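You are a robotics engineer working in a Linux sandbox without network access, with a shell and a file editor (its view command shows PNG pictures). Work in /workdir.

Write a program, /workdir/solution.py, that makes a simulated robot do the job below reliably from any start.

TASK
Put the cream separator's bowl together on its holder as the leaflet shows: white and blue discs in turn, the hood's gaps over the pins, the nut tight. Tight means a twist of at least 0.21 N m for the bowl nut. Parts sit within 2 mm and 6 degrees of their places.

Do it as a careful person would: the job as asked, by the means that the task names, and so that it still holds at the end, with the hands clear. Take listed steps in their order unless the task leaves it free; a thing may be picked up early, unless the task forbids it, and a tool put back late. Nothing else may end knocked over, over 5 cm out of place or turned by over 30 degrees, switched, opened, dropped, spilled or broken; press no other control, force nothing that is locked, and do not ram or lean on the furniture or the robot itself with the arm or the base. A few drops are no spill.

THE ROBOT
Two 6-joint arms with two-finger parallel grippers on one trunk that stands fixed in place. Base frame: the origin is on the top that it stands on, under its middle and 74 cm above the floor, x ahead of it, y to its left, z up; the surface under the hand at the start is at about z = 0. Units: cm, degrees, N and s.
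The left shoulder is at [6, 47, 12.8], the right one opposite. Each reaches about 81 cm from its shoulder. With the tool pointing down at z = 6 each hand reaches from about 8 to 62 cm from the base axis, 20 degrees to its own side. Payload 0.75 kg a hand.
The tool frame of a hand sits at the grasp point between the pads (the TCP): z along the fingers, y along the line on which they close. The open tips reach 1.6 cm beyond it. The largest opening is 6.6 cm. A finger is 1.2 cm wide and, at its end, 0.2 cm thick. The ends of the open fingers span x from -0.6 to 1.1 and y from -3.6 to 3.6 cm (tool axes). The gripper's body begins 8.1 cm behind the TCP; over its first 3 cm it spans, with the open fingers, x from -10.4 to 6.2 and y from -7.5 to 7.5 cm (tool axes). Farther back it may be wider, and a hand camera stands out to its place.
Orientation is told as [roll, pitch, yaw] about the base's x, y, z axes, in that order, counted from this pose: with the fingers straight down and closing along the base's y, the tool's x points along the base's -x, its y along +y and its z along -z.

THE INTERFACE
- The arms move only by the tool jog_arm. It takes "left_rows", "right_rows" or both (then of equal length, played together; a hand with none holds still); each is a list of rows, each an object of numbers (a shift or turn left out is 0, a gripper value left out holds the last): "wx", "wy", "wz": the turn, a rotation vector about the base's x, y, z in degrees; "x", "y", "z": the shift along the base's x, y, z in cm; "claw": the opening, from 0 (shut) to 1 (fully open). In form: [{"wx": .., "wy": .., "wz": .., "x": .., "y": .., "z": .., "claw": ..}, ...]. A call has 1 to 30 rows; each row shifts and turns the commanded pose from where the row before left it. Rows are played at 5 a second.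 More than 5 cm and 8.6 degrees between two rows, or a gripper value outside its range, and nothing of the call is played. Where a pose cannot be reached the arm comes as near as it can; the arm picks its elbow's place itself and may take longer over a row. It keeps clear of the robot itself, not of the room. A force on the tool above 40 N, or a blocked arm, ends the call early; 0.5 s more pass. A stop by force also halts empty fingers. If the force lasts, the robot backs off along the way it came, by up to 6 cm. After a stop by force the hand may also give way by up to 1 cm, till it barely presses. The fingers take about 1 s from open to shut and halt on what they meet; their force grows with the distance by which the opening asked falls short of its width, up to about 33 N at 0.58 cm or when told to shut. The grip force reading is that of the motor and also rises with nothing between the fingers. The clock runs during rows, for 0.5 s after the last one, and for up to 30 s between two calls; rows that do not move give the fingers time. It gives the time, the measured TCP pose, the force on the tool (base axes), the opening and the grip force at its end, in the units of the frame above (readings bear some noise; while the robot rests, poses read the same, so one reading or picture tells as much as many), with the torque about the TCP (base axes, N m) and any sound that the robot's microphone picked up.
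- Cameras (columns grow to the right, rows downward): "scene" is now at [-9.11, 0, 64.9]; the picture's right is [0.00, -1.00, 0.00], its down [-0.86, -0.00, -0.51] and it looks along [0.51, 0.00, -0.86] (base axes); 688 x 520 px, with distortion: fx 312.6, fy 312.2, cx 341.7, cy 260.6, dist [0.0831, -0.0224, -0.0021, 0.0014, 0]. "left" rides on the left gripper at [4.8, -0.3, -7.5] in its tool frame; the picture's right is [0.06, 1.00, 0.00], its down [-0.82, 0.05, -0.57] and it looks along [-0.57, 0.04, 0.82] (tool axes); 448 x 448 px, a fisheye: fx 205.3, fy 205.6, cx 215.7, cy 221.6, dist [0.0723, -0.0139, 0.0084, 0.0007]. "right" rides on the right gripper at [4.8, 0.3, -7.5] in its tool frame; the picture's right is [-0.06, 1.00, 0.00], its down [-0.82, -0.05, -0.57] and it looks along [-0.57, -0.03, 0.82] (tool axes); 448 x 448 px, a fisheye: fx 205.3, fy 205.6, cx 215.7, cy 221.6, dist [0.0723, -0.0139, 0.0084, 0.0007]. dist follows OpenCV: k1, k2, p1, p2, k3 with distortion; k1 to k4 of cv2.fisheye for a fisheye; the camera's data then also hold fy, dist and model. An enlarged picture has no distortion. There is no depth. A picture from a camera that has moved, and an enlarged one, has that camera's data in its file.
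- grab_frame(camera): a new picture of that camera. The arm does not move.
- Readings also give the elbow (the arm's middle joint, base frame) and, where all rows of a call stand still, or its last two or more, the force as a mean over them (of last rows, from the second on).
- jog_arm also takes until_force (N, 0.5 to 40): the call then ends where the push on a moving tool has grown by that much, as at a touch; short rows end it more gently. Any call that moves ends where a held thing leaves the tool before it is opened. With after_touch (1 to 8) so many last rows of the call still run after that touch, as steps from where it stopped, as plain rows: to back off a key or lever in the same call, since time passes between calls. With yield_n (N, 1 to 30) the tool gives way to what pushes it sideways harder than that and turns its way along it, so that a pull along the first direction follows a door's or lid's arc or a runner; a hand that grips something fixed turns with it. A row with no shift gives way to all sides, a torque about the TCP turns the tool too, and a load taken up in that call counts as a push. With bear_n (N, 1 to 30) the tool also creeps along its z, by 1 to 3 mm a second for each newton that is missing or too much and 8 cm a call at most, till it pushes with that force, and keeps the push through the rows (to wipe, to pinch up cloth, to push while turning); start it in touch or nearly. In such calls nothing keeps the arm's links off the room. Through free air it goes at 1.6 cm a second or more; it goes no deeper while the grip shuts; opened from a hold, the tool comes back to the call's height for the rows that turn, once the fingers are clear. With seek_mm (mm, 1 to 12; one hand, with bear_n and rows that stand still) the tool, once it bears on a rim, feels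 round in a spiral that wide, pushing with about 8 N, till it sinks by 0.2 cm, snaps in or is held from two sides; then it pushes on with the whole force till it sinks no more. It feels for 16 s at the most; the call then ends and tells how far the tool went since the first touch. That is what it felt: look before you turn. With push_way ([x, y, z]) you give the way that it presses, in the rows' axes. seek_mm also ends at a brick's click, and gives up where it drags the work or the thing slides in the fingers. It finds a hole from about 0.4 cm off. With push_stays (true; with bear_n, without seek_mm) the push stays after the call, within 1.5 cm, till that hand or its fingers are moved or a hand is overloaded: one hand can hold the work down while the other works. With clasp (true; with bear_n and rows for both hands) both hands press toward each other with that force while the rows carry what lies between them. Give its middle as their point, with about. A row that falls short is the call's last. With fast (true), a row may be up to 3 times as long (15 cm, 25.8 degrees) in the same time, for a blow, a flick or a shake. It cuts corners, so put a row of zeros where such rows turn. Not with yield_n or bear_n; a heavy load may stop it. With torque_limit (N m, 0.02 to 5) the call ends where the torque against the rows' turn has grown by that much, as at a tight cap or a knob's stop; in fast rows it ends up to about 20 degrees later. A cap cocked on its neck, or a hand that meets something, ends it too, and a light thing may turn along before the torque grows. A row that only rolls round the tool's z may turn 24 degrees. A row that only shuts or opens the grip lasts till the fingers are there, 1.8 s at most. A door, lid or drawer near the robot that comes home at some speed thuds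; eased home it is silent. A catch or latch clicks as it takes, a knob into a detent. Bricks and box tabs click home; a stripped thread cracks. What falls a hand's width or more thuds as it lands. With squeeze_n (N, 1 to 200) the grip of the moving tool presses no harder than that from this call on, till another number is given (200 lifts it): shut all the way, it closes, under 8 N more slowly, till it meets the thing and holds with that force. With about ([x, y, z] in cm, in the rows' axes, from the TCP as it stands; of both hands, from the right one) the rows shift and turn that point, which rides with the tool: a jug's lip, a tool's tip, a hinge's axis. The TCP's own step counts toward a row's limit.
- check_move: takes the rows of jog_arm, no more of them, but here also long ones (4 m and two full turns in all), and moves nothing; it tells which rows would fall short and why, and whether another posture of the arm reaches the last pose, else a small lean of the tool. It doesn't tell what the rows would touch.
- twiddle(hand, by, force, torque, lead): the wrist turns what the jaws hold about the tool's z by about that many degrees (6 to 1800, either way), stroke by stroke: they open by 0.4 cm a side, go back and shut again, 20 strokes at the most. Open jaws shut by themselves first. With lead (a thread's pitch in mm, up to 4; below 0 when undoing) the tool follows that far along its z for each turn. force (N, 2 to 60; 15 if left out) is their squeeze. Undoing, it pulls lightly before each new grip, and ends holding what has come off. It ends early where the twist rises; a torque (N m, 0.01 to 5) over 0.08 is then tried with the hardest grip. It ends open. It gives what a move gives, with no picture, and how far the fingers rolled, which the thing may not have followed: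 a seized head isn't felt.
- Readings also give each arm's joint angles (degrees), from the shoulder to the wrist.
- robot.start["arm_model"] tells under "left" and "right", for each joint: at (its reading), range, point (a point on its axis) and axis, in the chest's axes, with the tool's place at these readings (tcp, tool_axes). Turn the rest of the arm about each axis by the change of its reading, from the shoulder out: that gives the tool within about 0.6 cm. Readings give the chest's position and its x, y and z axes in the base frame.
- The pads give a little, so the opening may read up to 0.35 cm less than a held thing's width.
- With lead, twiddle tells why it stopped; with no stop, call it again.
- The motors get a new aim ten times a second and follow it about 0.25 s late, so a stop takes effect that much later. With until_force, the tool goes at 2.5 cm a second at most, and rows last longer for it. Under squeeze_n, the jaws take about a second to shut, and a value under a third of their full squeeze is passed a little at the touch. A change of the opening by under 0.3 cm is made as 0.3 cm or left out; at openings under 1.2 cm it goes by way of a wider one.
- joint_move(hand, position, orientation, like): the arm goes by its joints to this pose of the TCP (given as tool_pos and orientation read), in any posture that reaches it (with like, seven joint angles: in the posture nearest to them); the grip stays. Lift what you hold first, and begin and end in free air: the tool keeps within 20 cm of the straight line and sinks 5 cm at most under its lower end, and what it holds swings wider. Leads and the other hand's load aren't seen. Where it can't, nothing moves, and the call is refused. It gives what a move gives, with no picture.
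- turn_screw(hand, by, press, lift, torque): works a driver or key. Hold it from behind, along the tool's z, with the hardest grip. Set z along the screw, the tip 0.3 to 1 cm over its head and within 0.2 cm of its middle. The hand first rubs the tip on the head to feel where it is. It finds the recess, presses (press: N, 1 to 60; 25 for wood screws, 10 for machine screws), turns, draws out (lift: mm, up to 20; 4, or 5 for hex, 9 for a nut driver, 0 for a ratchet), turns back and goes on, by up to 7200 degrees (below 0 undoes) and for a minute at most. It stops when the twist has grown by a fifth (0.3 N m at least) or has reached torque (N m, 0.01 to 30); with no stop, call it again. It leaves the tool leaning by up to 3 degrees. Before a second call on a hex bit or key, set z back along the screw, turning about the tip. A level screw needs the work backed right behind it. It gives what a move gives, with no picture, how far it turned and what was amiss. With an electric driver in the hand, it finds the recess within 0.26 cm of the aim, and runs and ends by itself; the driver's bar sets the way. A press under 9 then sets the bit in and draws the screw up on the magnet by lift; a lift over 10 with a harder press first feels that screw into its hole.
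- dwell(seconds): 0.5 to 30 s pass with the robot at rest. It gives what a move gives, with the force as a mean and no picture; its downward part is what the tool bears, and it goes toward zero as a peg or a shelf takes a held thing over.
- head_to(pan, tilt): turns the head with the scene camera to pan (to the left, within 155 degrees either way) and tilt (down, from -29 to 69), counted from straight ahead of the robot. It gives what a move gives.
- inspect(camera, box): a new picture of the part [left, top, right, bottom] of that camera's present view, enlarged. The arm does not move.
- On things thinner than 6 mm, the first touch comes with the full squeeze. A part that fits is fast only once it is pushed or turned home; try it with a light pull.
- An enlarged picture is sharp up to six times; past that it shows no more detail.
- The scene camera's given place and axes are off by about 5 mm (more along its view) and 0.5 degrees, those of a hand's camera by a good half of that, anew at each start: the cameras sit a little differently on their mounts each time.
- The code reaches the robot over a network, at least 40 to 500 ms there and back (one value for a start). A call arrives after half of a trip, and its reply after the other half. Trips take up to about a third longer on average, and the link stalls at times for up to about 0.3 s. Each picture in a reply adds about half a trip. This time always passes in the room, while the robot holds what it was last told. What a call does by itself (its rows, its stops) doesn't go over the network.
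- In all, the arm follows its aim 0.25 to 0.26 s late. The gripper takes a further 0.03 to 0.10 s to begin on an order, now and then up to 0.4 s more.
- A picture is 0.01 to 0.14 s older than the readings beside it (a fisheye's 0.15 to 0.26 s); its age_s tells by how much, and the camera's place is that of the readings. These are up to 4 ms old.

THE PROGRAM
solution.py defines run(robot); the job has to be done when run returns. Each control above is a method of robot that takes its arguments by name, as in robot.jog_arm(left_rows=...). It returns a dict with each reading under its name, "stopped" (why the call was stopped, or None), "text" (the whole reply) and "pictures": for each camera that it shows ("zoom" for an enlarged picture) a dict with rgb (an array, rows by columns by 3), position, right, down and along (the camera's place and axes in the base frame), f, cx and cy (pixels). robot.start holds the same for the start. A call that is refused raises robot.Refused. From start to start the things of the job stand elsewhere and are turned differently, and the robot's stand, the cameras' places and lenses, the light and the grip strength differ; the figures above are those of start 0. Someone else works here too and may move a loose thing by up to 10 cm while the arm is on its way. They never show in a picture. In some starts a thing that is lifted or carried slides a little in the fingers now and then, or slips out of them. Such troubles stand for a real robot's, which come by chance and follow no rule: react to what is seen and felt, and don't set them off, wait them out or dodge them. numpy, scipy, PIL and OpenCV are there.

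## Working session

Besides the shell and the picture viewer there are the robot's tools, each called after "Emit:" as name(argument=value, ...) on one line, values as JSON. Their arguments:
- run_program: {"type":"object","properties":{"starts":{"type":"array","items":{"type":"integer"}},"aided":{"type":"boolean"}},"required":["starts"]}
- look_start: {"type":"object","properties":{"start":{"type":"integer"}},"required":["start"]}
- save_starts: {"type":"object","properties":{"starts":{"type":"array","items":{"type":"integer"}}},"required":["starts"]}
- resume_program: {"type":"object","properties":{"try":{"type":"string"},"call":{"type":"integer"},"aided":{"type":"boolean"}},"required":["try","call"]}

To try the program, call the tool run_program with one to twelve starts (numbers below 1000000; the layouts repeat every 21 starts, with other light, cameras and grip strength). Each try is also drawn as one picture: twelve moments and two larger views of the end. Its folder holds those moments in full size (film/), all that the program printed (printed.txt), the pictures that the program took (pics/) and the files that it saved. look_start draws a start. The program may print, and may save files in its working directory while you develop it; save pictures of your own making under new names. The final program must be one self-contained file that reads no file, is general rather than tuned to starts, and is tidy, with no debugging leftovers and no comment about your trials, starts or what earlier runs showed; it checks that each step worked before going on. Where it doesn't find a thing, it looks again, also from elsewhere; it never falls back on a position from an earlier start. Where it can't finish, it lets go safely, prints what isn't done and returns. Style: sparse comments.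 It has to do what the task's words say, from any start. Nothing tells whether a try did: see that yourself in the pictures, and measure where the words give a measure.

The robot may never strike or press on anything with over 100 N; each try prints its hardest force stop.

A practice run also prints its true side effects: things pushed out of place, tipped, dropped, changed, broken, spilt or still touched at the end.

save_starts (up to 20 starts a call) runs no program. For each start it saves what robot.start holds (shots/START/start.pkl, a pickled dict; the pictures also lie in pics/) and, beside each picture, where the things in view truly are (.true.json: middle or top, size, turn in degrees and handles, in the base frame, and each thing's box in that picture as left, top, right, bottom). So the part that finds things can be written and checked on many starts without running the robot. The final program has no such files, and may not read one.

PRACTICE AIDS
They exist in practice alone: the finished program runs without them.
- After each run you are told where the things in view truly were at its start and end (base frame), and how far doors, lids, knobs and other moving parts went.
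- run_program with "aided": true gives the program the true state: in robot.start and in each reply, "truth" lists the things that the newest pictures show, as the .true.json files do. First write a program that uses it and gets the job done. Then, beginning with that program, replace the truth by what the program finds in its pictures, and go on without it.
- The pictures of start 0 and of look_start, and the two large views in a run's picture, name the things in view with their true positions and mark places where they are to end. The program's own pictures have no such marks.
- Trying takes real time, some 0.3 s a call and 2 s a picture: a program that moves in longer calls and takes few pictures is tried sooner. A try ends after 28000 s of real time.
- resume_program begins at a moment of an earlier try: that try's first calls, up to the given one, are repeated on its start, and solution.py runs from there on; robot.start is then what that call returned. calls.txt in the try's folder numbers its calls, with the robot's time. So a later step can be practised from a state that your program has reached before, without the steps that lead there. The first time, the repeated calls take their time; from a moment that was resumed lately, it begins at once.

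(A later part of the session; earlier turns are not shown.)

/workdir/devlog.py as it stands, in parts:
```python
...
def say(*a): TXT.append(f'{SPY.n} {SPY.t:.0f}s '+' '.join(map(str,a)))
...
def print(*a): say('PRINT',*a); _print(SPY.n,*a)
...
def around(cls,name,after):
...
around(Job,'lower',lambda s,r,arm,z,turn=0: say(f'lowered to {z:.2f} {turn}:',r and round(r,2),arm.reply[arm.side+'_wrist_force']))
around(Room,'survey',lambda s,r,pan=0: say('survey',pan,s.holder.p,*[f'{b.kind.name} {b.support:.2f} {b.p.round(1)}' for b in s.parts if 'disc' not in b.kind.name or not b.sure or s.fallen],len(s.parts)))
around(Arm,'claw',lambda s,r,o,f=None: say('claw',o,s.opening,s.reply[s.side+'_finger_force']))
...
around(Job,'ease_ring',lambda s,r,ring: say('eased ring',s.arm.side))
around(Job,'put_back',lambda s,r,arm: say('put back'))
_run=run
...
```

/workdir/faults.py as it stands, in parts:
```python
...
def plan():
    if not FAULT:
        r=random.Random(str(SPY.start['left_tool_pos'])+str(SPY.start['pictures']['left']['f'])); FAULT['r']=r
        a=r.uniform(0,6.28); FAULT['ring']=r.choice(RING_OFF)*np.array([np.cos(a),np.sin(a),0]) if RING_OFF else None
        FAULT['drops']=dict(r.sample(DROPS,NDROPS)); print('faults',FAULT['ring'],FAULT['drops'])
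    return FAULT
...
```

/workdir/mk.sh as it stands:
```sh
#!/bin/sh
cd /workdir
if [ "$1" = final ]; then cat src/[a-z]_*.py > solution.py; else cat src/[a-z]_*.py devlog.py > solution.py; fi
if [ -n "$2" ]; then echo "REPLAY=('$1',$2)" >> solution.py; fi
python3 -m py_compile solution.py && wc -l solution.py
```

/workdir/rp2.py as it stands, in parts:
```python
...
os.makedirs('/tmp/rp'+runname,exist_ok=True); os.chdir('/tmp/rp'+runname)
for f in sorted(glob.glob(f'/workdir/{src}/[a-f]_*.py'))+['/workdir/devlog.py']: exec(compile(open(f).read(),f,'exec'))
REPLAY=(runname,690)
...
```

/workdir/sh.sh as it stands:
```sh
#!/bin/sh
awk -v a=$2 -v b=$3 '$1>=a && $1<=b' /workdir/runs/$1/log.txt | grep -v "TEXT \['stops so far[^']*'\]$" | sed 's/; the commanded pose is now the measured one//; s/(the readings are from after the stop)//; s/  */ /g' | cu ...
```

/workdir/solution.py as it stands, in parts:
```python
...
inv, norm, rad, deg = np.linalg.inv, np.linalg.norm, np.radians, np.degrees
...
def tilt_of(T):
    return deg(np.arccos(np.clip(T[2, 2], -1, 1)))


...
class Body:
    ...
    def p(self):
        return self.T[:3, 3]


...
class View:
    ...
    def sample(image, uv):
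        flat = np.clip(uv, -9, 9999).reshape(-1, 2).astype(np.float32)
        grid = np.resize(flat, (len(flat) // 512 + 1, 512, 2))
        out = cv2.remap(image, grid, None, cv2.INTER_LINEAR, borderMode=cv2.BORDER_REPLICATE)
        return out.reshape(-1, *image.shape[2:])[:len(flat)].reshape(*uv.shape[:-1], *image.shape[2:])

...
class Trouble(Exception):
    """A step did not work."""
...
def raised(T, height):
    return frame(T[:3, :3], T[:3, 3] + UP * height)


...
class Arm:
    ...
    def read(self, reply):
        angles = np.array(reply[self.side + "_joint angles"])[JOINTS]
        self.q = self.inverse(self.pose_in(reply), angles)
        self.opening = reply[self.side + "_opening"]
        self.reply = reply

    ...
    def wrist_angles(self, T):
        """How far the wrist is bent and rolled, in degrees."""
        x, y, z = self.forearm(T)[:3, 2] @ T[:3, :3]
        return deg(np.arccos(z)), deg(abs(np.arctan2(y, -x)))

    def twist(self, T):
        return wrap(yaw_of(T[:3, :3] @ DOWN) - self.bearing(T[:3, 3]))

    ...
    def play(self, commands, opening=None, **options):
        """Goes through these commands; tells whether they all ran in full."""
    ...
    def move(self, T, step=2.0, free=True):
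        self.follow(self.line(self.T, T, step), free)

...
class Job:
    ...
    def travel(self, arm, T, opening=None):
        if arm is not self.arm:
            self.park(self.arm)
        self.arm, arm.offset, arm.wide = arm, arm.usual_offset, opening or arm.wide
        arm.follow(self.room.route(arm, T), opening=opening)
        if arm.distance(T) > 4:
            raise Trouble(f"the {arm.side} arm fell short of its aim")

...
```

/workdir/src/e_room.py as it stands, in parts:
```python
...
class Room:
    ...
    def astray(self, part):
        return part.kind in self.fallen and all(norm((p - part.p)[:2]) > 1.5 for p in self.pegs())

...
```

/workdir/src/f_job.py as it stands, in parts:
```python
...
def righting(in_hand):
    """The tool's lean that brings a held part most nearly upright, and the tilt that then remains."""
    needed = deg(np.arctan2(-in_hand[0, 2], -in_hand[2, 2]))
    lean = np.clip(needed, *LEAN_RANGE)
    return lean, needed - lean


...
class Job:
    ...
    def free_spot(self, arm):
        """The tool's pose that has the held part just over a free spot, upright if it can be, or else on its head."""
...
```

```bash
cd /workdir && cat >> faults.py <<'E'
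_put_on=Job.put_on
def put_on(s,arm):
    global righting
    F=plan()
    if 'flips' not in F: F['flips']=set(F['r'].sample([k for k in FLIPS if k not in F['drops']],NFLIPS)); print('flips',F['flips'])
    h=arm.held
    if h.kind.name in F['flips']:
        F['flips'].remove(h.kind.name); old=righting; righting=lambda T:(-88 if 'disc' in h.kind.name else -70,0)
        try: G,_=s.free_spot(arm)
        finally: righting=old
        s.travel(arm,raised(G,3)); arm.move(G); arm.play([arm.command]*2,6.6); arm.play([arm.command]*5); arm.move(raised(G,8)); arm.play([arm.command]*2,0)
        raise Trouble(f'FAULT flipped {h.kind.name} at {G[:3,3]}')
    _put_on(s,arm)
Job.put_on=put_on
E
python3 - <<'E'
s=open('/workdir/devlog.py').read()
s=s.replace("around(Job,'put_back',lambda s,r,arm: say('put back'))","around(Job,'put_back',lambda s,r,arm: say('put back',s.taken.p,round(tilt_of(s.taken.T))))\naround(Job,'free_spot',lambda s,r,arm: say('spot',r and (r[0][:3,3],round(deg(arm.twist(r[0]))),np.round(arm.wrist_angles(r[0])),r[1],np.round(righting(arm.held.T)))))")
s=s.replace("{b.p.round(1)}' for b in s.parts","{b.p.round(1)} t{tilt_of(b.T):.0f}' for b in s.parts").replace("or not b.sure or s.fallen]","or not b.sure or s.astray(b)]")
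open('/workdir/devlog.py','w').write(s)
E
./mk.sh && cat faults.py >> solution.py && cat >> solution.py <<'E'
RING_OFF=[]; NDROPS=1; NFLIPS=1
DROPS=[('base',2),('cone',2),('hood',2),('top disc',2),('ring',2),('nut',2),('white disc',2)]
FLIPS=['base','cone','hood','top disc','white disc','blue disc']
E
python3 -m py_compile solution.py; rm -rf src_020; cp -r src src_020; export OMP_NUM_THREADS=1; python3 fake.py 3 0.03 1 | tail -8
```

```text
1909 solution.py
Setback: the cone is not in its seat
Setback: the left arm was stopped: noise
Setback: the hood is not in its seat
3 calls 298 rows 2627 cpu 21
```

Emit:
run_program(starts=[58,59,60,61,63,64,65,66,67,68,69,70], aided=true)

```text
start 58: the program ran to its end; ended at 1252 s after 305 calls; force stops 0; side effects: none; picture: runs/020_start58/film.png
truly, at the start (base frame, cm): bowl base middle [31.2, 36.3, 5.3], turned -116.0 degrees; sealing ring middle [19.0, -56.5, 1.5], turned -68.0 degrees; distributor cone middle [38.2, 9.9, 2.9], turned -82.0 degrees; white disc middle [15.3, 3.0, 3.0], turned -96.0 degrees; blue disc middle [22.4, -42.2, 3.0], turned -93.0 degrees; white disc middle [24.5, 2.1, 3.0], turned -96.0 degrees; blue disc middle [16.3, 12.2, 3.0], turned -96.0 degrees; white disc middle [22.8, -33.0, 3.0], turned -93.0 degrees; blue disc middle [32.4, -24.3, 3.0], turned -93.0 degrees; white disc middle [23.2, -23.8, 3.0], turned -93.0 degrees; blue disc middle [17.2, 21.3, 3.0], turned -96.0 degrees; white disc middle [25.4, 11.2, 3.0], turned -96.0 degrees; red top disc middle [32.0, -33.5, 3.7], turned -93.0 degrees; bowl hood middle [31.5, -48.3, 4.5], turned -94.0 degrees; bowl nut middle [44.5, -35.8, 0.7], turned -89.0 degrees; drying board middle [20.8, 11.7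, 2.3], turned -96.0 degrees
truly, at the end (base frame, cm): bowl base middle [27.7, 40.8, 2.4], turned -57.0 degrees; sealing ring middle [19.0, -56.5, 1.5], turned -68.0 degrees; distributor cone middle [38.2, 9.9, 2.9], turned -82.0 degrees; white disc middle [15.3, 3.0, 3.0], turned -96.0 degrees; blue disc middle [22.4, -42.2, 3.0], turned -93.0 degrees; white disc middle [24.5, 2.1, 3.0], turned -96.0 degrees; blue disc middle [16.3, 12.2, 3.0], turned -96.0 degrees; white disc middle [22.8, -33.0, 3.0], turned -93.0 degrees; blue disc middle [32.4, -24.3, 3.0], turned -93.0 degrees; white disc middle [23.2, -23.8, 3.0], turned -93.0 degrees; blue disc middle [17.2, 21.3, 3.0], turned -96.0 degrees; white disc middle [25.4, 11.2, 3.0], turned -96.0 degrees; red top disc middle [32.0, -33.5, 3.7], turned -93.0 degrees; bowl hood middle [31.5, -48.3, 4.5], turned -94.0 degrees; bowl nut middle [44.5, -35.8, 0.7], turned -89.0 degrees; ring rest middle [19.0, -56.5, 0.7], turned -68.0 degrees
0 faults None {'cone': 2}
36 flips {'base'}
44 Setback: FAULT flipped base at [29.   36.    6.89]
49 Setback: the base is not in its seat
54 Setback: the base is not where it was seen
82 Setback: the base lies out of reach
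102 Setback: the base lies out of reach
129 Setback: the base lies out of reach
145 Setback: the base is not where it was seen
179 Setback: the base lies out of reach
207 Setback: the base is not where it was seen
240 Setback: the base lies out of reach
274 Setback: the base lies out of reach
303 Setback: the base is not where it was seen
303 Not done: base, ring, cone, white disc, blue disc, white disc, blue disc, white disc, blue disc, white disc, blue disc, white disc, top disc, hood, nut (the base is not where it was seen)
end: 305 calls 1252s cpu 997

start 59: the program ran to its end; ended at 1593 s after 659 calls; force stops 0; side effects: none; picture: runs/020_start59/film.png
truly, at the start (base frame, cm): bowl base middle [30.0, 48.9, 5.3], turned 35.0 degrees; sealing ring middle [25.0, -47.7, 1.5], turned -115.0 degrees; distributor cone middle [44.5, 35.2, 3.6], turned -160.0 degrees; white disc middle [31.6, 12.6, 3.0], turned -99.0 degrees; blue disc middle [24.8, -30.4, 3.0], turned -91.0 degrees; white disc middle [40.7, 11.3, 3.0], turned -99.0 degrees; blue disc middle [33.0, 21.7, 3.0], turned -99.0 degrees; white disc middle [25.0, -21.2, 3.0], turned -91.0 degrees; blue disc middle [34.4, -12.1, 3.0], turned -91.0 degrees; white disc middle [25.2, -12.0, 3.0], turned -91.0 degrees; blue disc middle [34.3, 30.8, 3.0], turned -99.0 degrees; white disc middle [42.1, 20.4, 3.0], turned -99.0 degrees; red top disc middle [34.2, -21.3, 3.7], turned -91.0 degrees; bowl hood middle [50.0, -32.2, 3.6], turned 33.0 degrees; bowl nut middle [36.9, -41.6, 0.7], turned 68.0 degrees; drying board middle [29.6, -21.3, 2.3], turned -91.0 degrees
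truly, at the end (base frame, cm): bowl base middle [26.5, 0.0, 6.7], turned -93.0 degrees; bowl hood middle [26.4, 0.1, 7.2], turned 87.0 degrees; bowl nut middle [26.5, 0.0, 11.4], turned 79.0 degrees; ring rest middle [24.9, -47.5, 0.7], turned -115.0 degrees; bowl rest middle [26.5, 43.0, 1.0], turned -90.0 degrees; drying board middle [29.6, -21.3, 2.3], turned -91.0 degrees; drying board middle [37.5, 21.0, 2.3], turned -99.0 degrees
0 faults None {'top disc': 2}
35 flips {'white disc'}
134 Setback: FAULT flipped white disc at [26.   12.   10.63]
150 Setback: the white disc is not in its seat
400 Setback: FAULT dropped top disc at [ 34.35 -19.6   14.61]
405 Setback: the top disc is not in its seat
end: 659 calls 1593s cpu 116

start 60: the program ran to its end; ended at 1399 s after 599 calls; force stops 0; side effects: none; picture: runs/020_start60/film.png
truly, at the start (base frame, cm): bowl base middle [46.1, 39.6, 5.3], turned -175.0 degrees; sealing ring middle [29.0, -52.3, 1.5], turned -94.0 degrees; distributor cone middle [8.9, 23.1, 2.9], turned 37.0 degrees; white disc middle [32.4, 8.2, 3.0], turned -83.0 degrees; blue disc middle [23.3, -36.6, 3.0], turned -93.0 degrees; white disc middle [41.6, 9.2, 3.0], turned -83.0 degrees; blue disc middle [31.4, 17.3, 3.0], turned -83.0 degrees; white disc middle [23.7, -27.4, 3.0], turned -93.0 degrees; blue disc middle [33.3, -18.6, 3.0], turned -93.0 degrees; white disc middle [24.1, -18.2, 3.0], turned -93.0 degrees; blue disc middle [30.3, 26.4, 3.0], turned -83.0 degrees; white disc middle [40.5, 18.3, 3.0], turned -83.0 degrees; red top disc middle [32.9, -27.8, 3.7], turned -93.0 degrees; bowl hood middle [51.3, -25.0, 3.6], turned -137.0 degrees; bowl nut middle [35.1, -61.8, 0.7], turned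 -40.0 degrees; drying board middle [36.0, 17.8, 2.3], turned -83.0 degrees
truly, at the end (base frame, cm): bowl base middle [26.5, -5.0, 6.7], turned 87.0 degrees; sealing ring middle [26.6, -4.9, 3.4], turned -26.0 degrees; distributor cone middle [26.5, -5.0, 6.4], turned 46.0 degrees; white disc middle [26.5, -5.0, 4.6], turned -104.0 degrees; blue disc middle [26.5, -5.0, 7.0], turned -62.0 degrees; white disc middle [26.5, -5.1, 5.2], turned -105.0 degrees; blue disc middle [26.5, -5.0, 4.9], turned -104.0 degrees; white disc middle [26.6, -5.0, 7.3], turned -70.0 degrees; blue disc middle [26.5, -5.1, 6.3], turned -70.0 degrees; white disc middle [26.5, -5.0, 6.6], turned -90.0 degrees; blue disc middle [26.5, -5.0, 5.6], turned -135.0 degrees; white disc middle [26.5, -5.0, 5.9], turned -113.0 degrees; red top disc middle [26.5, -5.0, 8.4], turned -72.0 degrees; bowl hood middle [26.5, -4.9, 7.2], turned -93.0 degrees; bowl nut middle [26.5, -5.0, 11.4], turned 13.0 degrees; ring rest middle [29.0, -52.3, 0.7], turned -94.0 degrees
0 faults None {'ring': 2}
32 flips {'hood'}
64 Setback: FAULT dropped ring at [ 28.21 -16.25  21.23]
69 Setback: the ring is not in its seat
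374 Setback: FAULT flipped hood at [ 44.   -39.     6.89]
379 Setback: the hood is not in its seat
407 Setback: the hood needs another grip
end: 599 calls 1399s cpu 161

start 61: the program ran to its end; ended at 1311 s after 662 calls; force stops 1, the hardest at 43 N; side effects: none; picture: runs/020_start61/film.png
truly, at the start (base frame, cm): bowl base middle [21.1, 43.3, 5.3], turned -71.0 degrees; sealing ring middle [24.3, -52.5, 1.5], turned -94.0 degrees; distributor cone middle [38.3, -7.2, 2.9], turned 76.0 degrees; white disc middle [26.5, 9.8, 3.0], turned -93.0 degrees; blue disc middle [23.2, -35.6, 3.0], turned -88.0 degrees; white disc middle [35.6, 9.4, 3.0], turned -93.0 degrees; blue disc middle [26.9, 19.0, 3.0], turned -93.0 degrees; white disc middle [22.9, -26.4, 3.0], turned -88.0 degrees; blue disc middle [31.9, -16.9, 3.0], turned -88.0 degrees; white disc middle [22.7, -17.2, 3.0], turned -88.0 degrees; blue disc middle [27.3, 28.2, 3.0], turned -93.0 degrees; white disc middle [36.0, 18.6, 3.0], turned -93.0 degrees; red top disc middle [32.1, -26.1, 3.7], turned -88.0 degrees; bowl hood middle [44.5, -35.7, 3.6], turned 176.0 degrees; bowl nut middle [35.2, -48.1, 0.7], turned -45.0 degrees; drying board middle [31.5, 18.8, 2.3], turned -93.0 degrees
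truly, at the end (base frame, cm): bowl base middle [26.5, -5.0, 6.7], turned -93.0 degrees; sealing ring middle [26.6, -5.0, 3.4], turned -42.0 degrees; distributor cone middle [26.5, -5.1, 6.4], turned 80.0 degrees; white disc middle [26.5, -5.1, 5.9], turned -107.0 degrees; blue disc middle [26.5, -5.1, 5.6], turned -58.0 degrees; white disc middle [26.4, -5.1, 6.6], turned -107.0 degrees; blue disc middle [26.5, -5.1, 6.3], turned -111.0 degrees; white disc middle [26.5, -5.1, 5.2], turned -85.0 degrees; blue disc middle [26.5, -5.0, 4.9], turned -79.0 degrees; white disc middle [26.6, -5.1, 4.6], turned -87.0 degrees; blue disc middle [26.5, -5.1, 7.0], turned -138.0 degrees; white disc middle [26.5, -5.0, 7.3], turned -128.0 degrees; red top disc middle [26.5, -5.0, 8.4], turned -72.0 degrees; bowl hood middle [26.5, -4.9, 7.2], turned -95.0 degrees; bowl nut middle [26.5, -5.0, 11.4], turned -1.0 degrees; ring rest middle [24.4, -52.6, 0.7], turned -96.0 degrees
0 faults None {'ring': 2}
33 flips {'blue disc'}
78 Setback: FAULT dropped ring at [ 25.51 -50.93  21.28]
83 Setback: the ring is not in its seat
172 Setback: the right arm was stopped: stopped in row 5 (right hand): the force on the tool passed its limit at 43 N (the readings are from after the stop); the commanded pose is now the measured one
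end: 662 calls 1311s cpu 95

start 63: the program ran to its end; ended at 1600 s after 742 calls; force stops 0; side effects: none; picture: runs/020_start63/film.png
truly, at the start (base frame, cm): bowl base middle [3.8, 29.4, 5.3], turned 47.0 degrees; sealing ring middle [27.7, -47.7, 1.5], turned -79.0 degrees; distributor cone middle [42.8, 36.9, 2.9], turned -19.0 degrees; white disc middle [26.8, 7.3, 3.0], turned -101.0 degrees; blue disc middle [21.0, -36.2, 3.0], turned -94.0 degrees; white disc middle [35.8, 5.5, 3.0], turned -101.0 degrees; blue disc middle [28.5, 16.3, 3.0], turned -101.0 degrees; white disc middle [21.6, -27.0, 3.0], turned -94.0 degrees; blue disc middle [31.4, -18.4, 3.0], turned -94.0 degrees; white disc middle [22.3, -17.8, 3.0], turned -94.0 degrees; blue disc middle [30.2, 25.3, 3.0], turned -101.0 degrees; white disc middle [37.5, 14.6, 3.0], turned -101.0 degrees; red top disc middle [30.8, -27.6, 3.7], turned -94.0 degrees; bowl hood middle [51.7, -38.2, 3.6], turned 53.0 degrees; bowl nut middle [39.0, -49.3, 0.7], turned 87.0 degrees; drying board middle [33.0, 15.4, 2.3], turned -101.0 degrees
truly, at the end (base frame, cm): bowl base middle [26.5, -5.0, 6.7], turned 87.0 degrees; sealing ring middle [26.6, -5.0, 3.4], turned -17.0 degrees; distributor cone middle [26.5, -5.1, 6.4], turned -33.0 degrees; white disc middle [26.5, -5.1, 4.6], turned -45.0 degrees; white disc middle [26.5, -5.1, 5.2], turned -102.0 degrees; blue disc middle [26.5, -5.1, 4.9], turned -102.0 degrees; white disc middle [26.5, -5.0, 7.3], turned -73.0 degrees; blue disc middle [26.5, -5.0, 6.3], turned -75.0 degrees; white disc middle [26.6, -5.1, 6.6], turned -106.0 degrees; blue disc middle [26.5, -5.0, 5.6], turned -121.0 degrees; white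 disc middle [26.5, -5.0, 5.9], turned -122.0 degrees; red top disc middle [26.5, -5.0, 8.4], turned -74.0 degrees; bowl hood middle [26.5, -5.0, 7.2], turned 87.0 degrees; bowl nut middle [26.5, -5.0, 11.4], turned 132.0 degrees; ring rest middle [27.7, -47.7, 0.7], turned -79.0 degrees; bowl rest middle [26.5, 38.0, 1.0], turned -90.0 degrees
0 faults None {'white disc': 2}
33 flips {'cone'}
135 Setback: FAULT flipped cone at [44.   36.    6.89]
140 Setback: the cone is not in its seat
158 Setback: the left arm was stopped: stopped in row 6 (left hand): the held thing left the tool; the commanded pose is now the measured one
163 Setback: the cone is not in its seat
217 Setback: FAULT dropped white disc at [26.51  6.83 10.07]
222 Setback: the white disc is not in its seat
end: 742 calls 1600s cpu 122

start 64: the program ran to its end; ended at 1753 s after 729 calls; force stops 0; side effects: none; picture: runs/020_start64/film.png
truly, at the start (base frame, cm): bowl base middle [30.9, 38.5, 5.3], turned -97.0 degrees; sealing ring middle [22.6, -56.6, 1.5], turned -117.0 degrees; distributor cone middle [34.4, -7.6, 2.9], turned 27.0 degrees; white disc middle [28.8, 4.7, 3.0], turned -91.0 degrees; blue disc middle [21.3, -40.5, 3.0], turned -82.0 degrees; white disc middle [38.0, 4.6, 3.0], turned -91.0 degrees; blue disc middle [28.9, 13.9, 3.0], turned -91.0 degrees; white disc middle [20.0, -31.4, 3.0], turned -82.0 degrees; blue disc middle [27.8, -21.0, 3.0], turned -82.0 degrees; white disc middle [18.7, -22.3, 3.0], turned -82.0 degrees; blue disc middle [29.0, 23.1, 3.0], turned -91.0 degrees; white disc middle [38.1, 13.8, 3.0], turned -91.0 degrees; red top disc middle [29.1, -30.1, 3.7], turned -82.0 degrees; bowl hood middle [37.5, -55.8, 3.6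], turned 73.0 degrees; bowl nut middle [46.2, -43.9, 0.7], turned -29.0 degrees; drying board middle [33.5, 13.9, 2.3], turned -91.0 degrees
truly, at the end (base frame, cm): bowl base middle [21.5, -10.0, 6.7], turned -93.0 degrees; sealing ring middle [21.5, -10.1, 3.4], turned -18.0 degrees; distributor cone middle [21.6, -10.0, 6.4], turned 42.0 degrees; white disc middle [21.6, -10.0, 5.9], turned -86.0 degrees; blue disc middle [21.6, -10.0, 5.6], turned -36.0 degrees; white disc middle [21.6, -10.0, 6.6], turned -86.0 degrees; blue disc middle [21.5, -10.0, 7.0], turned -97.0 degrees; white disc middle [21.5, -10.0, 5.2], turned -79.0 degrees; blue disc middle [21.6, -10.0, 4.9], turned -82.0 degrees; white disc middle [21.6, -10.0, 4.6], turned -58.0 degrees; blue disc middle [21.6, -10.0, 6.3], turned -139.0 degrees; white disc middle [21.5, -10.0, 7.3], turned -148.0 degrees; red top disc middle [21.5, -10.0, 8.4], turned -56.0 degrees; bowl hood middle [21.5, -10.0, 7.2], turned 87.0 degrees; bowl nut middle [21.5, -10.0, 11.4], turned 75.0 degrees; ring rest middle [22.5, -56.5, 0.7], turned -117.0 degrees
0 faults None {'base': 2}
36 flips {'white disc'}
40 Setback: FAULT dropped base at [16.79  6.88  8.56]
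45 Setback: the base is not in its seat
61 Setback: the base lies out of reach
189 Setback: FAULT flipped white disc at [ 14.   -18.    10.63]
194 Setback: the white disc is not in its seat
353 Setback: the blue disc has slid too far in the fingers
364 Setback: the blue disc needs another grip
end: 729 calls 1753s cpu 214

start 65: the program ran to its end; ended at 2367 s after 1047 calls; force stops 0; side effects: none; picture: runs/020_start65/film.png
truly, at the start (base frame, cm): bowl base middle [14.4, 30.0, 5.5], turned 121.0 degrees; sealing ring middle [27.5, -51.9, 1.5], turned -88.0 degrees; distributor cone middle [13.3, 8.2, 2.9], turned -16.0 degrees; white disc middle [28.2, 8.8, 3.0], turned -86.0 degrees; blue disc middle [20.6, -36.9, 3.0], turned -87.0 degrees; white disc middle [37.4, 9.3, 3.0], turned -86.0 degrees; blue disc middle [27.6, 18.0, 3.0], turned -86.0 degrees; white disc middle [20.1, -27.7, 3.0], turned -87.0 degrees; blue disc middle [28.8, -18.1, 3.0], turned -87.0 degrees; white disc middle [19.6, -18.6, 3.0], turned -87.0 degrees; blue disc middle [27.1, 27.1, 3.0], turned -86.0 degrees; white disc middle [36.8, 18.5, 3.0], turned -86.0 degrees; red top disc middle [29.3, -27.3, 3.7], turned -87.0 degrees; bowl hood middle [41.2, -25.3, 3.6], turned -166.0 degrees; bowl nut middle [42.8, -42.6, 0.7], turned 74.0 degrees; drying board middle [24.7, -27.5, 2.3], turned -87.0 degrees
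truly, at the end (base frame, cm): bowl base middle [26.5, -5.0, 6.7], turned 87.0 degrees; sealing ring middle [26.5, -5.0, 3.4], turned 67.0 degrees; distributor cone middle [26.5, -5.0, 6.4], turned -34.0 degrees; white disc middle [26.6, -5.0, 5.9], turned -97.0 degrees; blue disc middle [26.5, -5.0, 5.6], turned 178.0 degrees; white disc middle [26.6, -5.0, 6.6], turned -94.0 degrees; blue disc middle [26.6, -5.0, 6.3], turned -106.0 degrees; white disc middle [26.5, -5.0, 5.2], turned -85.0 degrees; blue disc middle [26.5, -5.0, 4.9], turned -85.0 degrees; white disc middle [26.5, -5.0, 4.6], turned -97.0 degrees; blue disc middle [26.6, -5.0, 7.0], turned -124.0 degrees; white disc middle [26.6, -5.0, 7.3], turned -117.0 degrees; red top disc middle [26.5, -5.0, 8.4], turned 161.0 degrees; bowl hood middle [26.5, -5.0, 7.2], turned -94.0 degrees; bowl nut middle [26.5, -5.0, 11.4], turned 75.0 degrees; ring rest middle [27.3, -51.9, 0.7], turned -89.0 degrees
0 faults None {'ring': 2}
33 flips {'top disc'}
96 Setback: FAULT dropped ring at [ 33.29 -41.08  21.24]
110 Setback: the ring is not in its seat
139 Setback: the ring is not where it was seen
159 Setback: the ring lies out of reach
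225 Setback: the ring is not where it was seen
290 Setback: the ring is not where it was seen
724 Setback: FAULT flipped top disc at [ 17.   -30.    10.63]
729 Setback: the top disc is not in its seat
753 Setback: the top disc needs another grip
end: 1047 calls 2367s cpu 375

start 66: the program ran to its end; ended at 1603 s after 762 calls; force stops 0; side effects: none; picture: runs/020_start66/film.png
truly, at the start (base frame, cm): bowl base middle [24.0, 53.7, 5.3], turned -178.0 degrees; sealing ring middle [19.8, -39.4, 1.5], turned -118.0 degrees; distributor cone middle [41.1, 41.2, 3.4], turned 152.0 degrees; white disc middle [25.9, 17.7, 3.0], turned -100.0 degrees; blue disc middle [23.8, -24.8, 3.0], turned -93.0 degrees; white disc middle [34.9, 16.2, 3.0], turned -100.0 degrees; blue disc middle [27.4, 26.8, 3.0], turned -100.0 degrees; white disc middle [24.3, -15.6, 3.0], turned -93.0 degrees; blue disc middle [33.9, -6.8, 3.0], turned -93.0 degrees; white disc middle [24.7, -6.4, 3.0], turned -93.0 degrees; blue disc middle [29.0, 35.9, 3.0], turned -100.0 degrees; white disc middle [36.5, 25.2, 3.0], turned -100.0 degrees; red top disc middle [33.4, -16.0, 3.7], turned -93.0 degrees; bowl hood middle [37.8, -27.9, 4.3], turned -79.0 degrees; bowl nut middle [47.3, -36.3, 0.7], turned -22.0 degrees; drying board middle [28.9, -15.8, 2.3], turned -93.0 degrees
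truly, at the end (base frame, cm): bowl base middle [26.5, 5.0, 6.7], turned 87.0 degrees; bowl hood middle [26.6, 5.1, 7.2], turned -93.0 degrees; bowl nut middle [26.5, 5.0, 11.4], turned -40.0 degrees; bowl rest middle [26.7, 47.5, 1.0], turned -88.0 degrees; ring rest middle [19.9, -39.8, 0.7], turned -118.0 degrees; drying board middle [31.9, 26.0, 2.3], turned -100.0 degrees
0 faults None {'white disc': 2}
35 flips {'blue disc'}
151 Setback: FAULT dropped white disc at [26.17  8.58 15.1 ]
157 Setback: the white disc is not in its seat
191 Setback: the white disc needs another grip
237 Setback: FAULT flipped blue disc at [20.   27.   10.63]
242 Setback: the blue disc is not in its seat
262 Setback: the hand does not come to rest over the blue disc
283 Setback: the hand does not come to rest over the blue disc
306 Setback: the hand does not come to rest over the blue disc
330 Setback: the blue disc needs another grip
end: 762 calls 1603s cpu 168

start 67: the program ran to its end; ended at 2367 s after 921 calls; force stops 0; side effects: none; picture: runs/020_start67/film.png
truly, at the start (base frame, cm): bowl base middle [43.4, 29.9, 5.3], turned -148.0 degrees; sealing ring middle [28.4, -49.9, 1.5], turned -72.0 degrees; distributor cone middle [45.8, 13.2, 2.9], turned -52.0 degrees; white disc middle [19.8, 6.0, 3.0], turned -82.0 degrees; blue disc middle [19.6, -37.0, 3.0], turned -84.0 degrees; white disc middle [28.9, 7.3, 3.0], turned -82.0 degrees; blue disc middle [18.5, 15.1, 3.0], turned -82.0 degrees; white disc middle [18.7, -27.9, 3.0], turned -84.0 degrees; blue disc middle [27.0, -17.8, 3.0], turned -84.0 degrees; white disc middle [17.8, -18.7, 3.0], turned -84.0 degrees; blue disc middle [17.2, 24.2, 3.0], turned -82.0 degrees;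 white disc middle [27.6, 16.4, 3.0], turned -82.0 degrees; red top disc middle [27.8, -27.0, 3.7], turned -84.0 degrees; bowl hood middle [44.4, -16.7, 3.6], turned -111.0 degrees; bowl nut middle [41.9, -42.7, 0.7], turned -1.0 degrees; drying board middle [23.1, 15.7, 2.3], turned -82.0 degrees
truly, at the end (base frame, cm): bowl base middle [26.5, -5.0, 6.7], turned 88.0 degrees; sealing ring middle [26.5, -5.0, 3.4], turned -2.0 degrees; distributor cone middle [26.5, -5.0, 6.4], turned 73.0 degrees; white disc middle [26.5, -5.0, 4.6], turned -105.0 degrees; white disc middle [26.6, -4.9, 5.2], turned -92.0 degrees; blue disc middle [26.5, -4.9, 4.9], turned -106.0 degrees; blue disc middle [26.4, -4.9, 6.3], turned -73.0 degrees; white disc middle [26.4, -4.9, 6.6], turned -94.0 degrees; blue disc middle [26.5, -4.9, 5.6], turned -81.0 degrees; white disc middle [26.5, -4.9, 5.9], turned -87.0 degrees; red top disc middle [26.5, -4.9, 8.4], turned 67.0 degrees; bowl hood middle [26.5, -4.9, 7.2], turned -93.0 degrees; bowl nut middle [26.5, -5.0, 11.4], turned -167.0 degrees; ring rest middle [28.4, -49.9, 0.7], turned -72.0 degrees; bowl rest middle [26.5, 38.0, 1.0], turned -90.0 degrees; drying board middle [23.3, -27.4, 2.3], turned -84.0 degrees
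0 faults None {'top disc': 2}
33 flips {'cone'}
128 Setback: FAULT flipped cone at [44.   18.    6.89]
133 Setback: the cone is not in its seat
160 Setback: the fingers do not come round the cone
184 Setback: the hand does not come to rest over the cone
209 Setback: the hand does not come to rest over the cone
234 Setback: the hand does not come to rest over the cone
259 Setback: the hand does not come to rest over the cone
284 Setback: the hand does not come to rest over the cone
308 Setback: the hand does not come to rest over the cone
332 Setback: the hand does not come to rest over the cone
359 Setback: the cone needs another grip
528 Setback: the white disc has left the fingers
657 Setback: FAULT dropped top disc at [ 28.79 -20.49  14.83]
662 Setback: the top disc is not in its seat
687 Setback: the top disc needs another grip
end: 921 calls 2367s cpu 410

start 68: the program ran to its end; ended at 1443 s after 637 calls; force stops 1, the hardest at 40 N; side effects: none; picture: runs/020_start68/film.png
truly, at the start (base frame, cm): bowl base middle [43.0, 45.5, 5.3], turned -8.0 degrees; sealing ring middle [28.4, -52.0, 1.5], turned -88.0 degrees; distributor cone middle [2.7, 29.1, 2.9], turned 1.0 degrees; white disc middle [22.2, 7.9, 3.0], turned -101.0 degrees; blue disc middle [24.0, -36.6, 3.0], turned -76.0 degrees; white disc middle [31.2, 6.1, 3.0], turned -101.0 degrees; blue disc middle [24.0, 16.9, 3.0], turned -101.0 degrees; white disc middle [21.7, -27.7, 3.0], turned -76.0 degrees; blue disc middle [28.4, -16.5, 3.0], turned -76.0 degrees; white disc middle [19.5, -18.8, 3.0], turned -76.0 degrees; blue disc middle [25.8, 25.9, 3.0], turned -101.0 degrees; white disc middle [33.0, 15.1, 3.0], turned -101.0 degrees; red top disc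 middle [30.6, -25.4, 3.7], turned -76.0 degrees; bowl hood middle [45.6, -54.2, 3.6], turned 134.0 degrees; bowl nut middle [49.0, -21.5, 0.7], turned -67.0 degrees; drying board middle [28.5, 16.0, 2.3], turned -101.0 degrees
truly, at the end (base frame, cm): bowl base middle [26.5, -5.0, 6.7], turned -93.0 degrees; sealing ring middle [26.5, -5.0, 3.4], turned -16.0 degrees; distributor cone middle [26.6, -5.0, 6.4], turned 33.0 degrees; white disc middle [26.6, -5.0, 4.6], turned -103.0 degrees; blue disc middle [26.6, -5.0, 7.0], turned -63.0 degrees; white disc middle [26.6, -5.0, 5.2], turned -104.0 degrees; blue disc middle [26.6, -5.0, 4.9], turned -103.0 degrees; white disc middle [26.6, -5.0, 7.3], turned -63.0 degrees; blue disc middle [26.6, -5.0, 6.3], turned -78.0 degrees; white disc middle [26.6, -5.1, 6.6], turned -86.0 degrees; blue disc middle [26.6, -5.0, 5.6], turned -114.0 degrees; white disc middle [26.6, -5.0, 5.9], turned -124.0 degrees; red top disc middle [26.6, -5.0, 8.4], turned -55.0 degrees; bowl hood middle [26.5, -4.9, 7.2], turned -92.0 degrees; bowl nut middle [26.5, -5.0, 11.4], turned -60.0 degrees; ring rest middle [28.4, -51.6, 0.7], turned -89.0 degrees
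0 faults None {'ring': 2}
37 flips {'blue disc'}
70 Setback: FAULT dropped ring at [ 29.55 -51.22  21.25]
75 Setback: the ring is not in its seat
167 Setback: the left arm was stopped: stopped in row 5 (left hand): the force on the tool passed its limit at 40 N (the readings are from after the stop); the commanded pose is now the measured one
384 Setback: the right arm was stopped: stopped in row 6 (right hand): the held thing left the tool; the commanded pose is now the measured one
389 Setback: the hood is not in its seat
408 Setback: the right arm was stopped: stopped in row 10 (right hand): the held thing left the tool; the commanded pose is now the measured one
413 Setback: the hood is not in its seat
533 Setback: the nut does not show on the spindle
end: 637 calls 1443s cpu 189

start 69: the program ran to its end; ended at 2138 s after 1198 calls; force stops 0; side effects: none; picture: runs/020_start69/film.png
truly, at the start (base frame, cm): bowl base middle [37.6, 36.8, 5.3], turned 47.0 degrees; sealing ring middle [23.8, -54.1, 1.5], turned -96.0 degrees; distributor cone middle [36.8, 14.5, 2.9], turned -114.0 degrees; white disc middle [17.3, 2.7, 3.0], turned -84.0 degrees; blue disc middle [21.0, -41.9, 3.0], turned -90.0 degrees; white disc middle [26.5, 3.6, 3.0], turned -84.0 degrees; blue disc middle [16.3, 11.8, 3.0], turned -84.0 degrees; white disc middle [21.0, -32.7, 3.0], turned -90.0 degrees; blue disc middle [30.2, -23.5, 3.0], turned -90.0 degrees; white disc middle [21.0, -23.5, 3.0], turned -90.0 degrees; blue disc middle [15.4, 21.0, 3.0], turned -84.0 degrees; white disc middle [25.5, 12.8, 3.0], turned -84.0 degrees; red top disc middle [30.2, -32.7, 3.7], turned -90.0 degrees; bowl hood middle [43.6, -32.0, 3.6], turned 161.0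 degrees; bowl nut middle [3.2, -19.0, 0.7], turned 35.0 degrees; drying board middle [20.9, 12.3, 2.3], turned -84.0 degrees
truly, at the end (base frame, cm): bowl base middle [21.5, -10.1, 6.7], turned -90.0 degrees; sealing ring middle [21.5, -10.1, 3.4], turned -11.0 degrees; distributor cone middle [21.6, -10.1, 6.4], turned -119.0 degrees; white disc middle [21.5, -10.2, 4.6], turned -100.0 degrees; blue disc middle [21.5, -10.2, 7.0], turned -42.0 degrees; white disc middle [27.3, -0.4, 2.0], turned -153.0 degrees; blue disc middle [21.6, -10.2, 4.9], turned -100.0 degrees; white disc middle [21.5, -10.1, 6.6], turned -72.0 degrees; blue disc middle [21.5, -10.2, 6.3], turned -77.0 degrees; white disc middle [21.5, -10.2, 5.9], turned -80.0 degrees; blue disc middle [21.5, -10.2, 5.6], turned -68.0 degrees; white disc middle [21.6, -10.2, 5.2], turned -110.0 degrees; red top disc middle [30.2, -32.7, 3.7], turned -90.0 degrees; bowl hood middle [43.6, -32.0, 3.6], turned 161.0 degrees; bowl nut middle [3.2, -19.0, 0.7], turned 35.0 degrees; ring rest middle [23.8, -54.2, 0.7], turned -96.0 degrees
0 faults None {'base': 2}
35 flips {'top disc'}
39 Setback: FAULT dropped base at [32.44  2.71  8.8 ]
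44 Setback: the base is not in its seat
51 Setback: the base lies out of reach
132 Setback: the ring does not show in the fingers
255 Setback: the white disc needs another grip
319 Setback: the white disc is not where it was seen
501 Setback: the white disc is not where it was seen
571 Setback: the white disc is not where it was seen
643 Setback: the white disc is not where it was seen
704 Setback: the white disc lies out of reach
764 Setback: the white disc lies out of reach
824 Setback: the white disc lies out of reach
884 Setback: the white disc lies out of reach
944 Setback: the white disc lies out of reach
1010 Setback: the white disc is not where it was seen
1076 Setback: the white disc is not where it was seen
1136 Setback: the white disc lies out of reach
1196 Setback: the white disc lies out of reach
1196 Not done: white disc, top disc, hood, nut (the white disc lies out of reach)
end: 1198 calls 2138s cpu 292

start 70: the program did not end by itself; ended at 123 s after 56 calls; force stops 0; side effects: none; picture: runs/020_start70/film.png
truly, at the start (base frame, cm): bowl base middle [21.9, 47.4, 5.5], turned -24.0 degrees; sealing ring middle [27.9, -47.7, 1.5], turned -95.0 degrees; distributor cone middle [43.3, 28.4, 2.9], turned -30.0 degrees; white disc middle [18.2, 14.6, 3.0], turned -95.0 degrees; blue disc middle [25.5, -31.9, 3.0], turned -90.0 degrees; white disc middle [27.3, 13.8, 3.0], turned -95.0 degrees; blue disc middle [19.0, 23.7, 3.0], turned -95.0 degrees; white disc middle [25.5, -22.7, 3.0], turned -90.0 degrees; blue disc middle [34.8, -13.6, 3.0], turned -90.0 degrees; white disc middle [25.6, -13.5, 3.0], turned -90.0 degrees; blue disc middle [19.8, 32.9, 3.0], turned -95.0 degrees; white disc middle [28.1, 22.9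, 3.0], turned -95.0 degrees; red top disc middle [34.7, -22.8, 3.7], turned -90.0 degrees; bowl hood middle [49.8, -41.4, 3.6], turned -100.0 degrees; bowl nut middle [48.2, -11.8, 0.7], turned -93.0 degrees; drying board middle [23.6, 23.3, 2.3], turned -95.0 degrees
truly, at the end (base frame, cm): bowl base middle [30.1, 15.8, 2.8], turned -148.0 degrees; sealing ring middle [27.9, -47.7, 1.5], turned -95.0 degrees; distributor cone middle [43.3, 28.4, 2.9], turned -30.0 degrees; white disc middle [18.2, 14.5, 3.0], turned -95.0 degrees; blue disc middle [25.5, -31.9, 3.0], turned -90.0 degrees; white disc middle [27.5, 13.6, 3.0], turned -100.0 degrees; blue disc middle [18.9, 23.8, 3.0], turned -95.0 degrees; white disc middle [25.5, -22.7, 3.0], turned -90.0 degrees; blue disc middle [34.8, -13.6, 3.0], turned -90.0 degrees; white disc middle [25.6, -13.5, 3.0], turned -90.0 degrees; blue disc middle [19.8, 32.9, 3.0], turned -95.0 degrees; white disc middle [28.2, 22.9, 3.4], turned -129.0 degrees; red top disc middle [34.7, -22.8, 3.7], turned -90.0 degrees; bowl hood middle [49.8, -41.4, 3.6], turned -100.0 degrees; bowl nut middle [48.2, -11.8, 0.7], turned -93.0 degrees; ring rest middle [27.9, -47.7, 0.7], turned -95.0 degrees
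0 faults None {'base': 2}
34 flips {'top disc'}
38 Setback: FAULT dropped base at [23.36 21.76  8.63]
43 Setback: the base is not in its seat
45 Setback: the base lies out of reach
```

```bash
cd /workdir; ls runs/020_start70; cat runs/020_start70/printed.txt | tail; tail -12 runs/020_start70/calls.txt | cut -c1-200; cat runs/020_start70/log.txt | cut -c1-250 | tail -20
```

```text
calls.txt
film
film.png
log.pkl
pics
printed.txt
solution.py
0 faults None {'base': 2}
34 flips {'top disc'}
38 Setback: FAULT dropped base at [23.36 21.76  8.63]
43 Setback: the base is not in its seat
45 Setback: the base lies out of reach
45 113.5 s jog_arm
46 114.4 s jog_arm
47 115.4 s jog_arm
48 120.7 s jog_arm
49 121.9 s head_to
50 122.0 s grab_frame
51 122.2 s inspect
52 122.4 s inspect
53 122.6 s inspect
54 122.8 s inspect
55 123.0 s inspect
56 123.2 s inspectcat: runs/020_start70/log.txt: No such file or directory
```

```bash
cd /workdir && ./sh.sh 020_start58 36 150 230 | grep -v "TEXT\|claw" | head -70
```

```text
36 75s picked 1.26 ('base s0.70 L0.67 [30.03 35.81 2.9 ] y65 t1.9 true [31.0, 36.4, 9.3] err [-0.95 -0.76 -1.1 ] y-116 t0', array([2.38, 0.03, 6.01]))
36 75s PRINT flips {'base'}
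37 75s spot (array([29. , 36. , 6.89]), 56, array([106., 22.]), True, array([-70, 0]))
44 94s PRINT Setback: FAULT flipped base at [29. 36. 6.89]
49 100s PRINT Setback: the base is not in its seat
52 133s grip base left twist 62 lean -45
54 142s sight 2.5 base s0.20 L-0.08 [30.37 49.74 6.97] y-2 t126.6 true [27.7, 40.8, 2.4] err [6.11 6.42 1.41] y-57 t110
54 142s picked 6.59 None
54 142s PRINT Setback: the base is not where it was seen
66 184s survey 0 [ 20.84 -10.46 0. ] ring 0.84 [ 18.5 -56.9 1.3] t0 cone 0.77 [37.4 9.5 -0.5] t1 hood 0.68 [ 30.7 -47.4 1.1] t13 nut 0.89 [ 43.8 -36. -0.1] t0 base 0.66 [21.4 36.7 5.1] t117 15
67 184s grip base left twist 73 lean -30
70 223s sight 2.5 base s0.76 L0.36 [23.84 52.8 5.96] y7 t83.8 true [27.7, 40.8, 2.4] err [-9.06 11.14 4.13] y-57 t110
71 223s grip base left twist -9 lean 0
74 264s sight 2.5 base s0.40 L0.17 [17.15 55.09 6.28] y-60 t98.0 true [27.7, 40.8, 2.4] err [-10.53 9.04 3.14] y-57 t110
75 264s CHECK left hand would fall short: row 19, 20 (row 19: the arm would meet the robot's body; short by 2.8 cm and 1.0 degrees; no clear posture reaches the last pose from here)
75 264s unreachable left -104 [ 77. 148.] [17.17 49.88 6.49]
76 264s CHECK left hand would fall short: row 17, 18 (row 17: the arm would meet the robot's body; short by 2.8 cm and 1.0 degrees; no clear posture reaches the last pose from here)
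76 264s unreachable left 75 [76. 32.] [17.17 50.09 6.37]
77 264s CHECK left hand would fall short: row 16 (row 16: the arm would meet the robot's body; short by 0.5 cm and 0.0 degrees; no clear posture reaches the last pose from here)
77 264s unreachable left -99 [80. 27.] [17.18 48.88 6.21]
78 264s CHECK left hand would fall short: row 20, 21 (row 20: the arm would meet the robot's body; short by 3.2 cm and 1.0 degrees; no clear posture reaches the last pose from here)
78 264s unreachable left -105 [ 82. 158.] [17.17 50.13 6.38]
79 264s CHECK left hand would fall short: row 18, 19 (row 18: the arm would meet the robot's body; short by 0.6 cm and 0.0 degrees; no clear posture reaches the last pose from here)
79 264s unreachable left 80 [ 80. 152.] [17.18 49.05 6.38]
80 264s CHECK left hand would fall short: row 23, 24 (row 23: the arm would meet the robot's body; short by 3.0 cm and 1.0 degrees; no clear posture reaches the last pose from here)
80 264s unreachable left 74 [82. 21.] [17.17 50.3 6.21]
81 264s CHECK left hand would fall short: row 14, 15 (row 14: the arm would meet the robot's body; short by 2.7 cm and 1.0 degrees; no clear posture reaches the last pose from here)
81 264s unreachable left -103 [ 71. 130.] [17.18 49.62 6.53]
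82 264s CHECK left hand would fall short: row 18, 19 (row 18: the arm would meet the robot's body; short by 2.6 cm and 1.0 degrees; no clear posture reaches the last pose from here)
82 264s unreachable left 76 [71. 49.] [17.17 49.85 6.47]
82 264s grip base None
82 264s picked 3.51 None
82 264s PRINT Setback: the base lies out of reach
93 308s survey 0 [ 20.84 -10.46 0. ] ring 0.84 [ 18.5 -56.9 1.3] t0 cone 0.77 [37.4 9.5 -0.5] t1 hood 0.68 [ 30.7 -47.4 1.1] t13 nut 0.89 [ 43.8 -36. -0.1] t0 base 0.66 [21.4 36.7 5.1] t117 15
94 308s grip base left twist 72 lean -30
97 347s sight 2.5 base s0.85 L0.55 [21.59 53.77 5.04] y3 t88.2 true [27.7, 40.8, 2.4] err [-11.4 12.66 2.81] y-57 t110
98 347s CHECK left hand would fall short: row 19, 20 (row 19: the arm would meet the robot's body; short by 2.1 cm and 1.0 degrees; no clear posture reaches the last pose from here)
98 347s unreachable left -29 [71. 18.] [16.31 53.46 6.18]
99 347s CHECK left hand would fall short: row 19 (row 19: the arm would meet the robot's body; short by 2.5 cm and 1.0 degrees; no clear posture reaches the last pose from here)
99 347s unreachable left -29 [65. 29.] [16.05 53.45 6.22]
100 347s CHECK left hand would fall short: row 19, 20 (row 19: the arm would meet the robot's body; short by 1.8 cm and 0.0 degrees; no clear posture reaches the last pose from here)
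100 347s unreachable left -28 [79. 12.] [16.55 53.48 6.08]
101 347s CHECK left hand would fall short: row 20 (row 20: the arm would meet the robot's body; short by 0.3 cm and 1.0 degrees; no clear posture reaches the last pose from here; it does with the tool turned by [-20.0, -1.0, 22.0]
101 347s unreachable left -28 [86. 9.] [16.76 53.49 5.92]
102 347s CHECK left hand would fall short: row 19 (row 19: the arm would meet the robot's body; short by 2.7 cm and 1.0 degrees; no clear posture reaches the last pose from here)
102 347s unreachable left -29 [63. 53.] [16.02 53.45 6.25]
102 347s grip base None
102 347s picked 3.51 None
102 347s PRINT Setback: the base lies out of reach
114 391s survey 0 [ 20.84 -10.46 0. ] ring 0.84 [ 18.5 -56.9 1.3] t0 cone 0.77 [37.4 9.5 -0.5] t1 hood 0.68 [ 30.7 -47.4 1.1] t13 nut 0.89 [ 43.8 -36. -0.1] t0 base 0.69 [-5.2 31.5 6.7] t125 15
115 391s grip base left twist 116 lean -45
119 434s sight 2.5 base s0.35 L0.00 [-2.85 26.99 5. ] y73 t107.3 true [27.7, 40.8, 2.4] err [-29.67 -8.83 1.03] y-57 t110
120 434s grip base left twist 14 lean 15
124 477s sight 2.5 base s0.26 L0.16 [23.3 23. 0.57] y-116 t31.7 true [27.7, 40.8, 2.4] err [ -1.74 -18.62 2.68] y-57 t110
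125 477s grip base left twist -26 lean 25
129 517s sight 2.5 base s0.40 L0.19 [27.4 13.81 5.02] y9 t111.2 true [27.7, 40.8, 2.4] err [ -3.5 -30.76 0.71] y-57 t110
129 517s grip base None
129 517s picked 3.51 None
129 517s PRINT Setback: the base lies out of reach
140 559s survey 0 [ 20.84 -10.46 0. ] ring 0.84 [ 18.5 -56.9 1.3] t0 cone 0.77 [37.4 9.5 -0.5] t1 hood 0.68 [ 30.7 -47.4 1.1] t13 nut 0.89 [ 43.8 -36. -0.1] t0 base 0.70 [-5.2 31.5 6.8] t123 15
141 559s grip base left twist -146 lean -15
145 608s sight 2.5 base s0.35 L0.14 [-4.33 29.3 6.89] y-14 t124.1 true [27.7, 40.8, 2.4] err [-32.13 -7.11 1.52] y-57 t110
145 608s picked 3.51 None
145 608s PRINT Setback: the base is not where it was seen
```

```bash
cd /workdir && cat /sys/fs/cgroup/memory.events /sys/fs/cgroup/memory.max /sys/fs/cgroup/memory.peak 2>&1; dmesg 2>/dev/null | tail -5; grep -n "\.view\b" src/*.py devlog.py | head; ls -la runs/020_start70 runs/020_start70/pics | head -40
```

```text
cat: /sys/fs/cgroup/memory.events: No such file or directory
cat: /sys/fs/cgroup/memory.max: No such file or directory
cat: /sys/fs/cgroup/memory.peak: No such file or directory
src/c_view.py:376:            body.support, body.view = likeness(view, body, covers), view
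src/d_arm.py:263:        return self.view(self.robot.grab_frame(camera=self.side)["pictures"][self.side])
src/d_arm.py:272:        return self.view(self.robot.inspect(camera=self.side, box=box)["pictures"]["zoom"])
runs/020_start70:
total 13344
drwxr-xr-x  4 agent agent     4096 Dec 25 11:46 .
drwxr-xr-x 85 agent agent     4096 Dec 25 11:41 ..
-rw-r--r--  1 agent agent     1041 Jan  1  1970 calls.txt
drwxr-xr-x  2 agent agent     4096 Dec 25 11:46 film
-rw-r--r--  1 agent agent  1386812 Jan  1  1970 film.png
-rw-r--r--  1 agent agent 12148976 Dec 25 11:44 log.pkl
drwxr-xr-x  2 agent agent     4096 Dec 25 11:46 pics
-rw-r--r--  1 agent agent      181 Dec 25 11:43 printed.txt
-rw-r--r--  1 agent agent    95694 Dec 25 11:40 solution.py

runs/020_start70/pics:
total 11880
drwxr-xr-x 2 agent agent   4096 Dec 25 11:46 .
drwxr-xr-x 4 agent agent   4096 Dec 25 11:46 ..
-rw-r--r-- 1 agent agent    269 Jan  1  1970 000_left.json
-rw-r--r-- 1 agent agent 287140 Jan  1  1970 000_left.png
-rw-r--r-- 1 agent agent    272 Jan  1  1970 000_right.json
-rw-r--r-- 1 agent agent 237556 Jan  1  1970 000_right.png
-rw-r--r-- 1 agent agent    273 Jan  1  1970 000_scene.json
-rw-r--r-- 1 agent agent 591388 Jan  1  1970 000_scene.png
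-rw-r--r-- 1 agent agent    270 Jan  1  1970 005_scene.json
-rw-r--r-- 1 agent agent 582280 Jan  1  1970 005_scene.png
-rw-r--r-- 1 agent agent    190 Jan  1  1970 006_zoom.json
-rw-r--r-- 1 agent agent 544842 Jan  1  1970 006_zoom.png
-rw-r--r-- 1 agent agent    190 Jan  1  1970 007_zoom.json
-rw-r--r-- 1 agent agent 554101 Jan  1  1970 007_zoom.png
-rw-r--r-- 1 agent agent    189 Jan  1  1970 008_zoom.json
-rw-r--r-- 1 agent agent 554231 Jan  1  1970 008_zoom.png
-rw-r--r-- 1 agent agent    192 Jan  1  1970 009_zoom.json
-rw-r--r-- 1 agent agent 554863 Jan  1  1970 009_zoom.png
-rw-r--r-- 1 agent agent    191 Jan  1  1970 010_zoom.json
-rw-r--r-- 1 agent agent 584197 Jan  1  1970 010_zoom.png
-rw-r--r-- 1 agent agent    191 Jan  1  1970 011_zoom.json
-rw-r--r-- 1 agent agent 571667 Jan  1  1970 011_zoom.png
-rw-r--r-- 1 agent agent    193 Jan  1  1970 012_zoom.json
-rw-r--r-- 1 agent agent 548188 Jan  1  1970 012_zoom.png
-rw-r--r-- 1 agent agent    269 Jan  1  1970 016_right.json
-rw-r--r-- 1 agent agent 259159 Jan  1  1970 016_right.png
```

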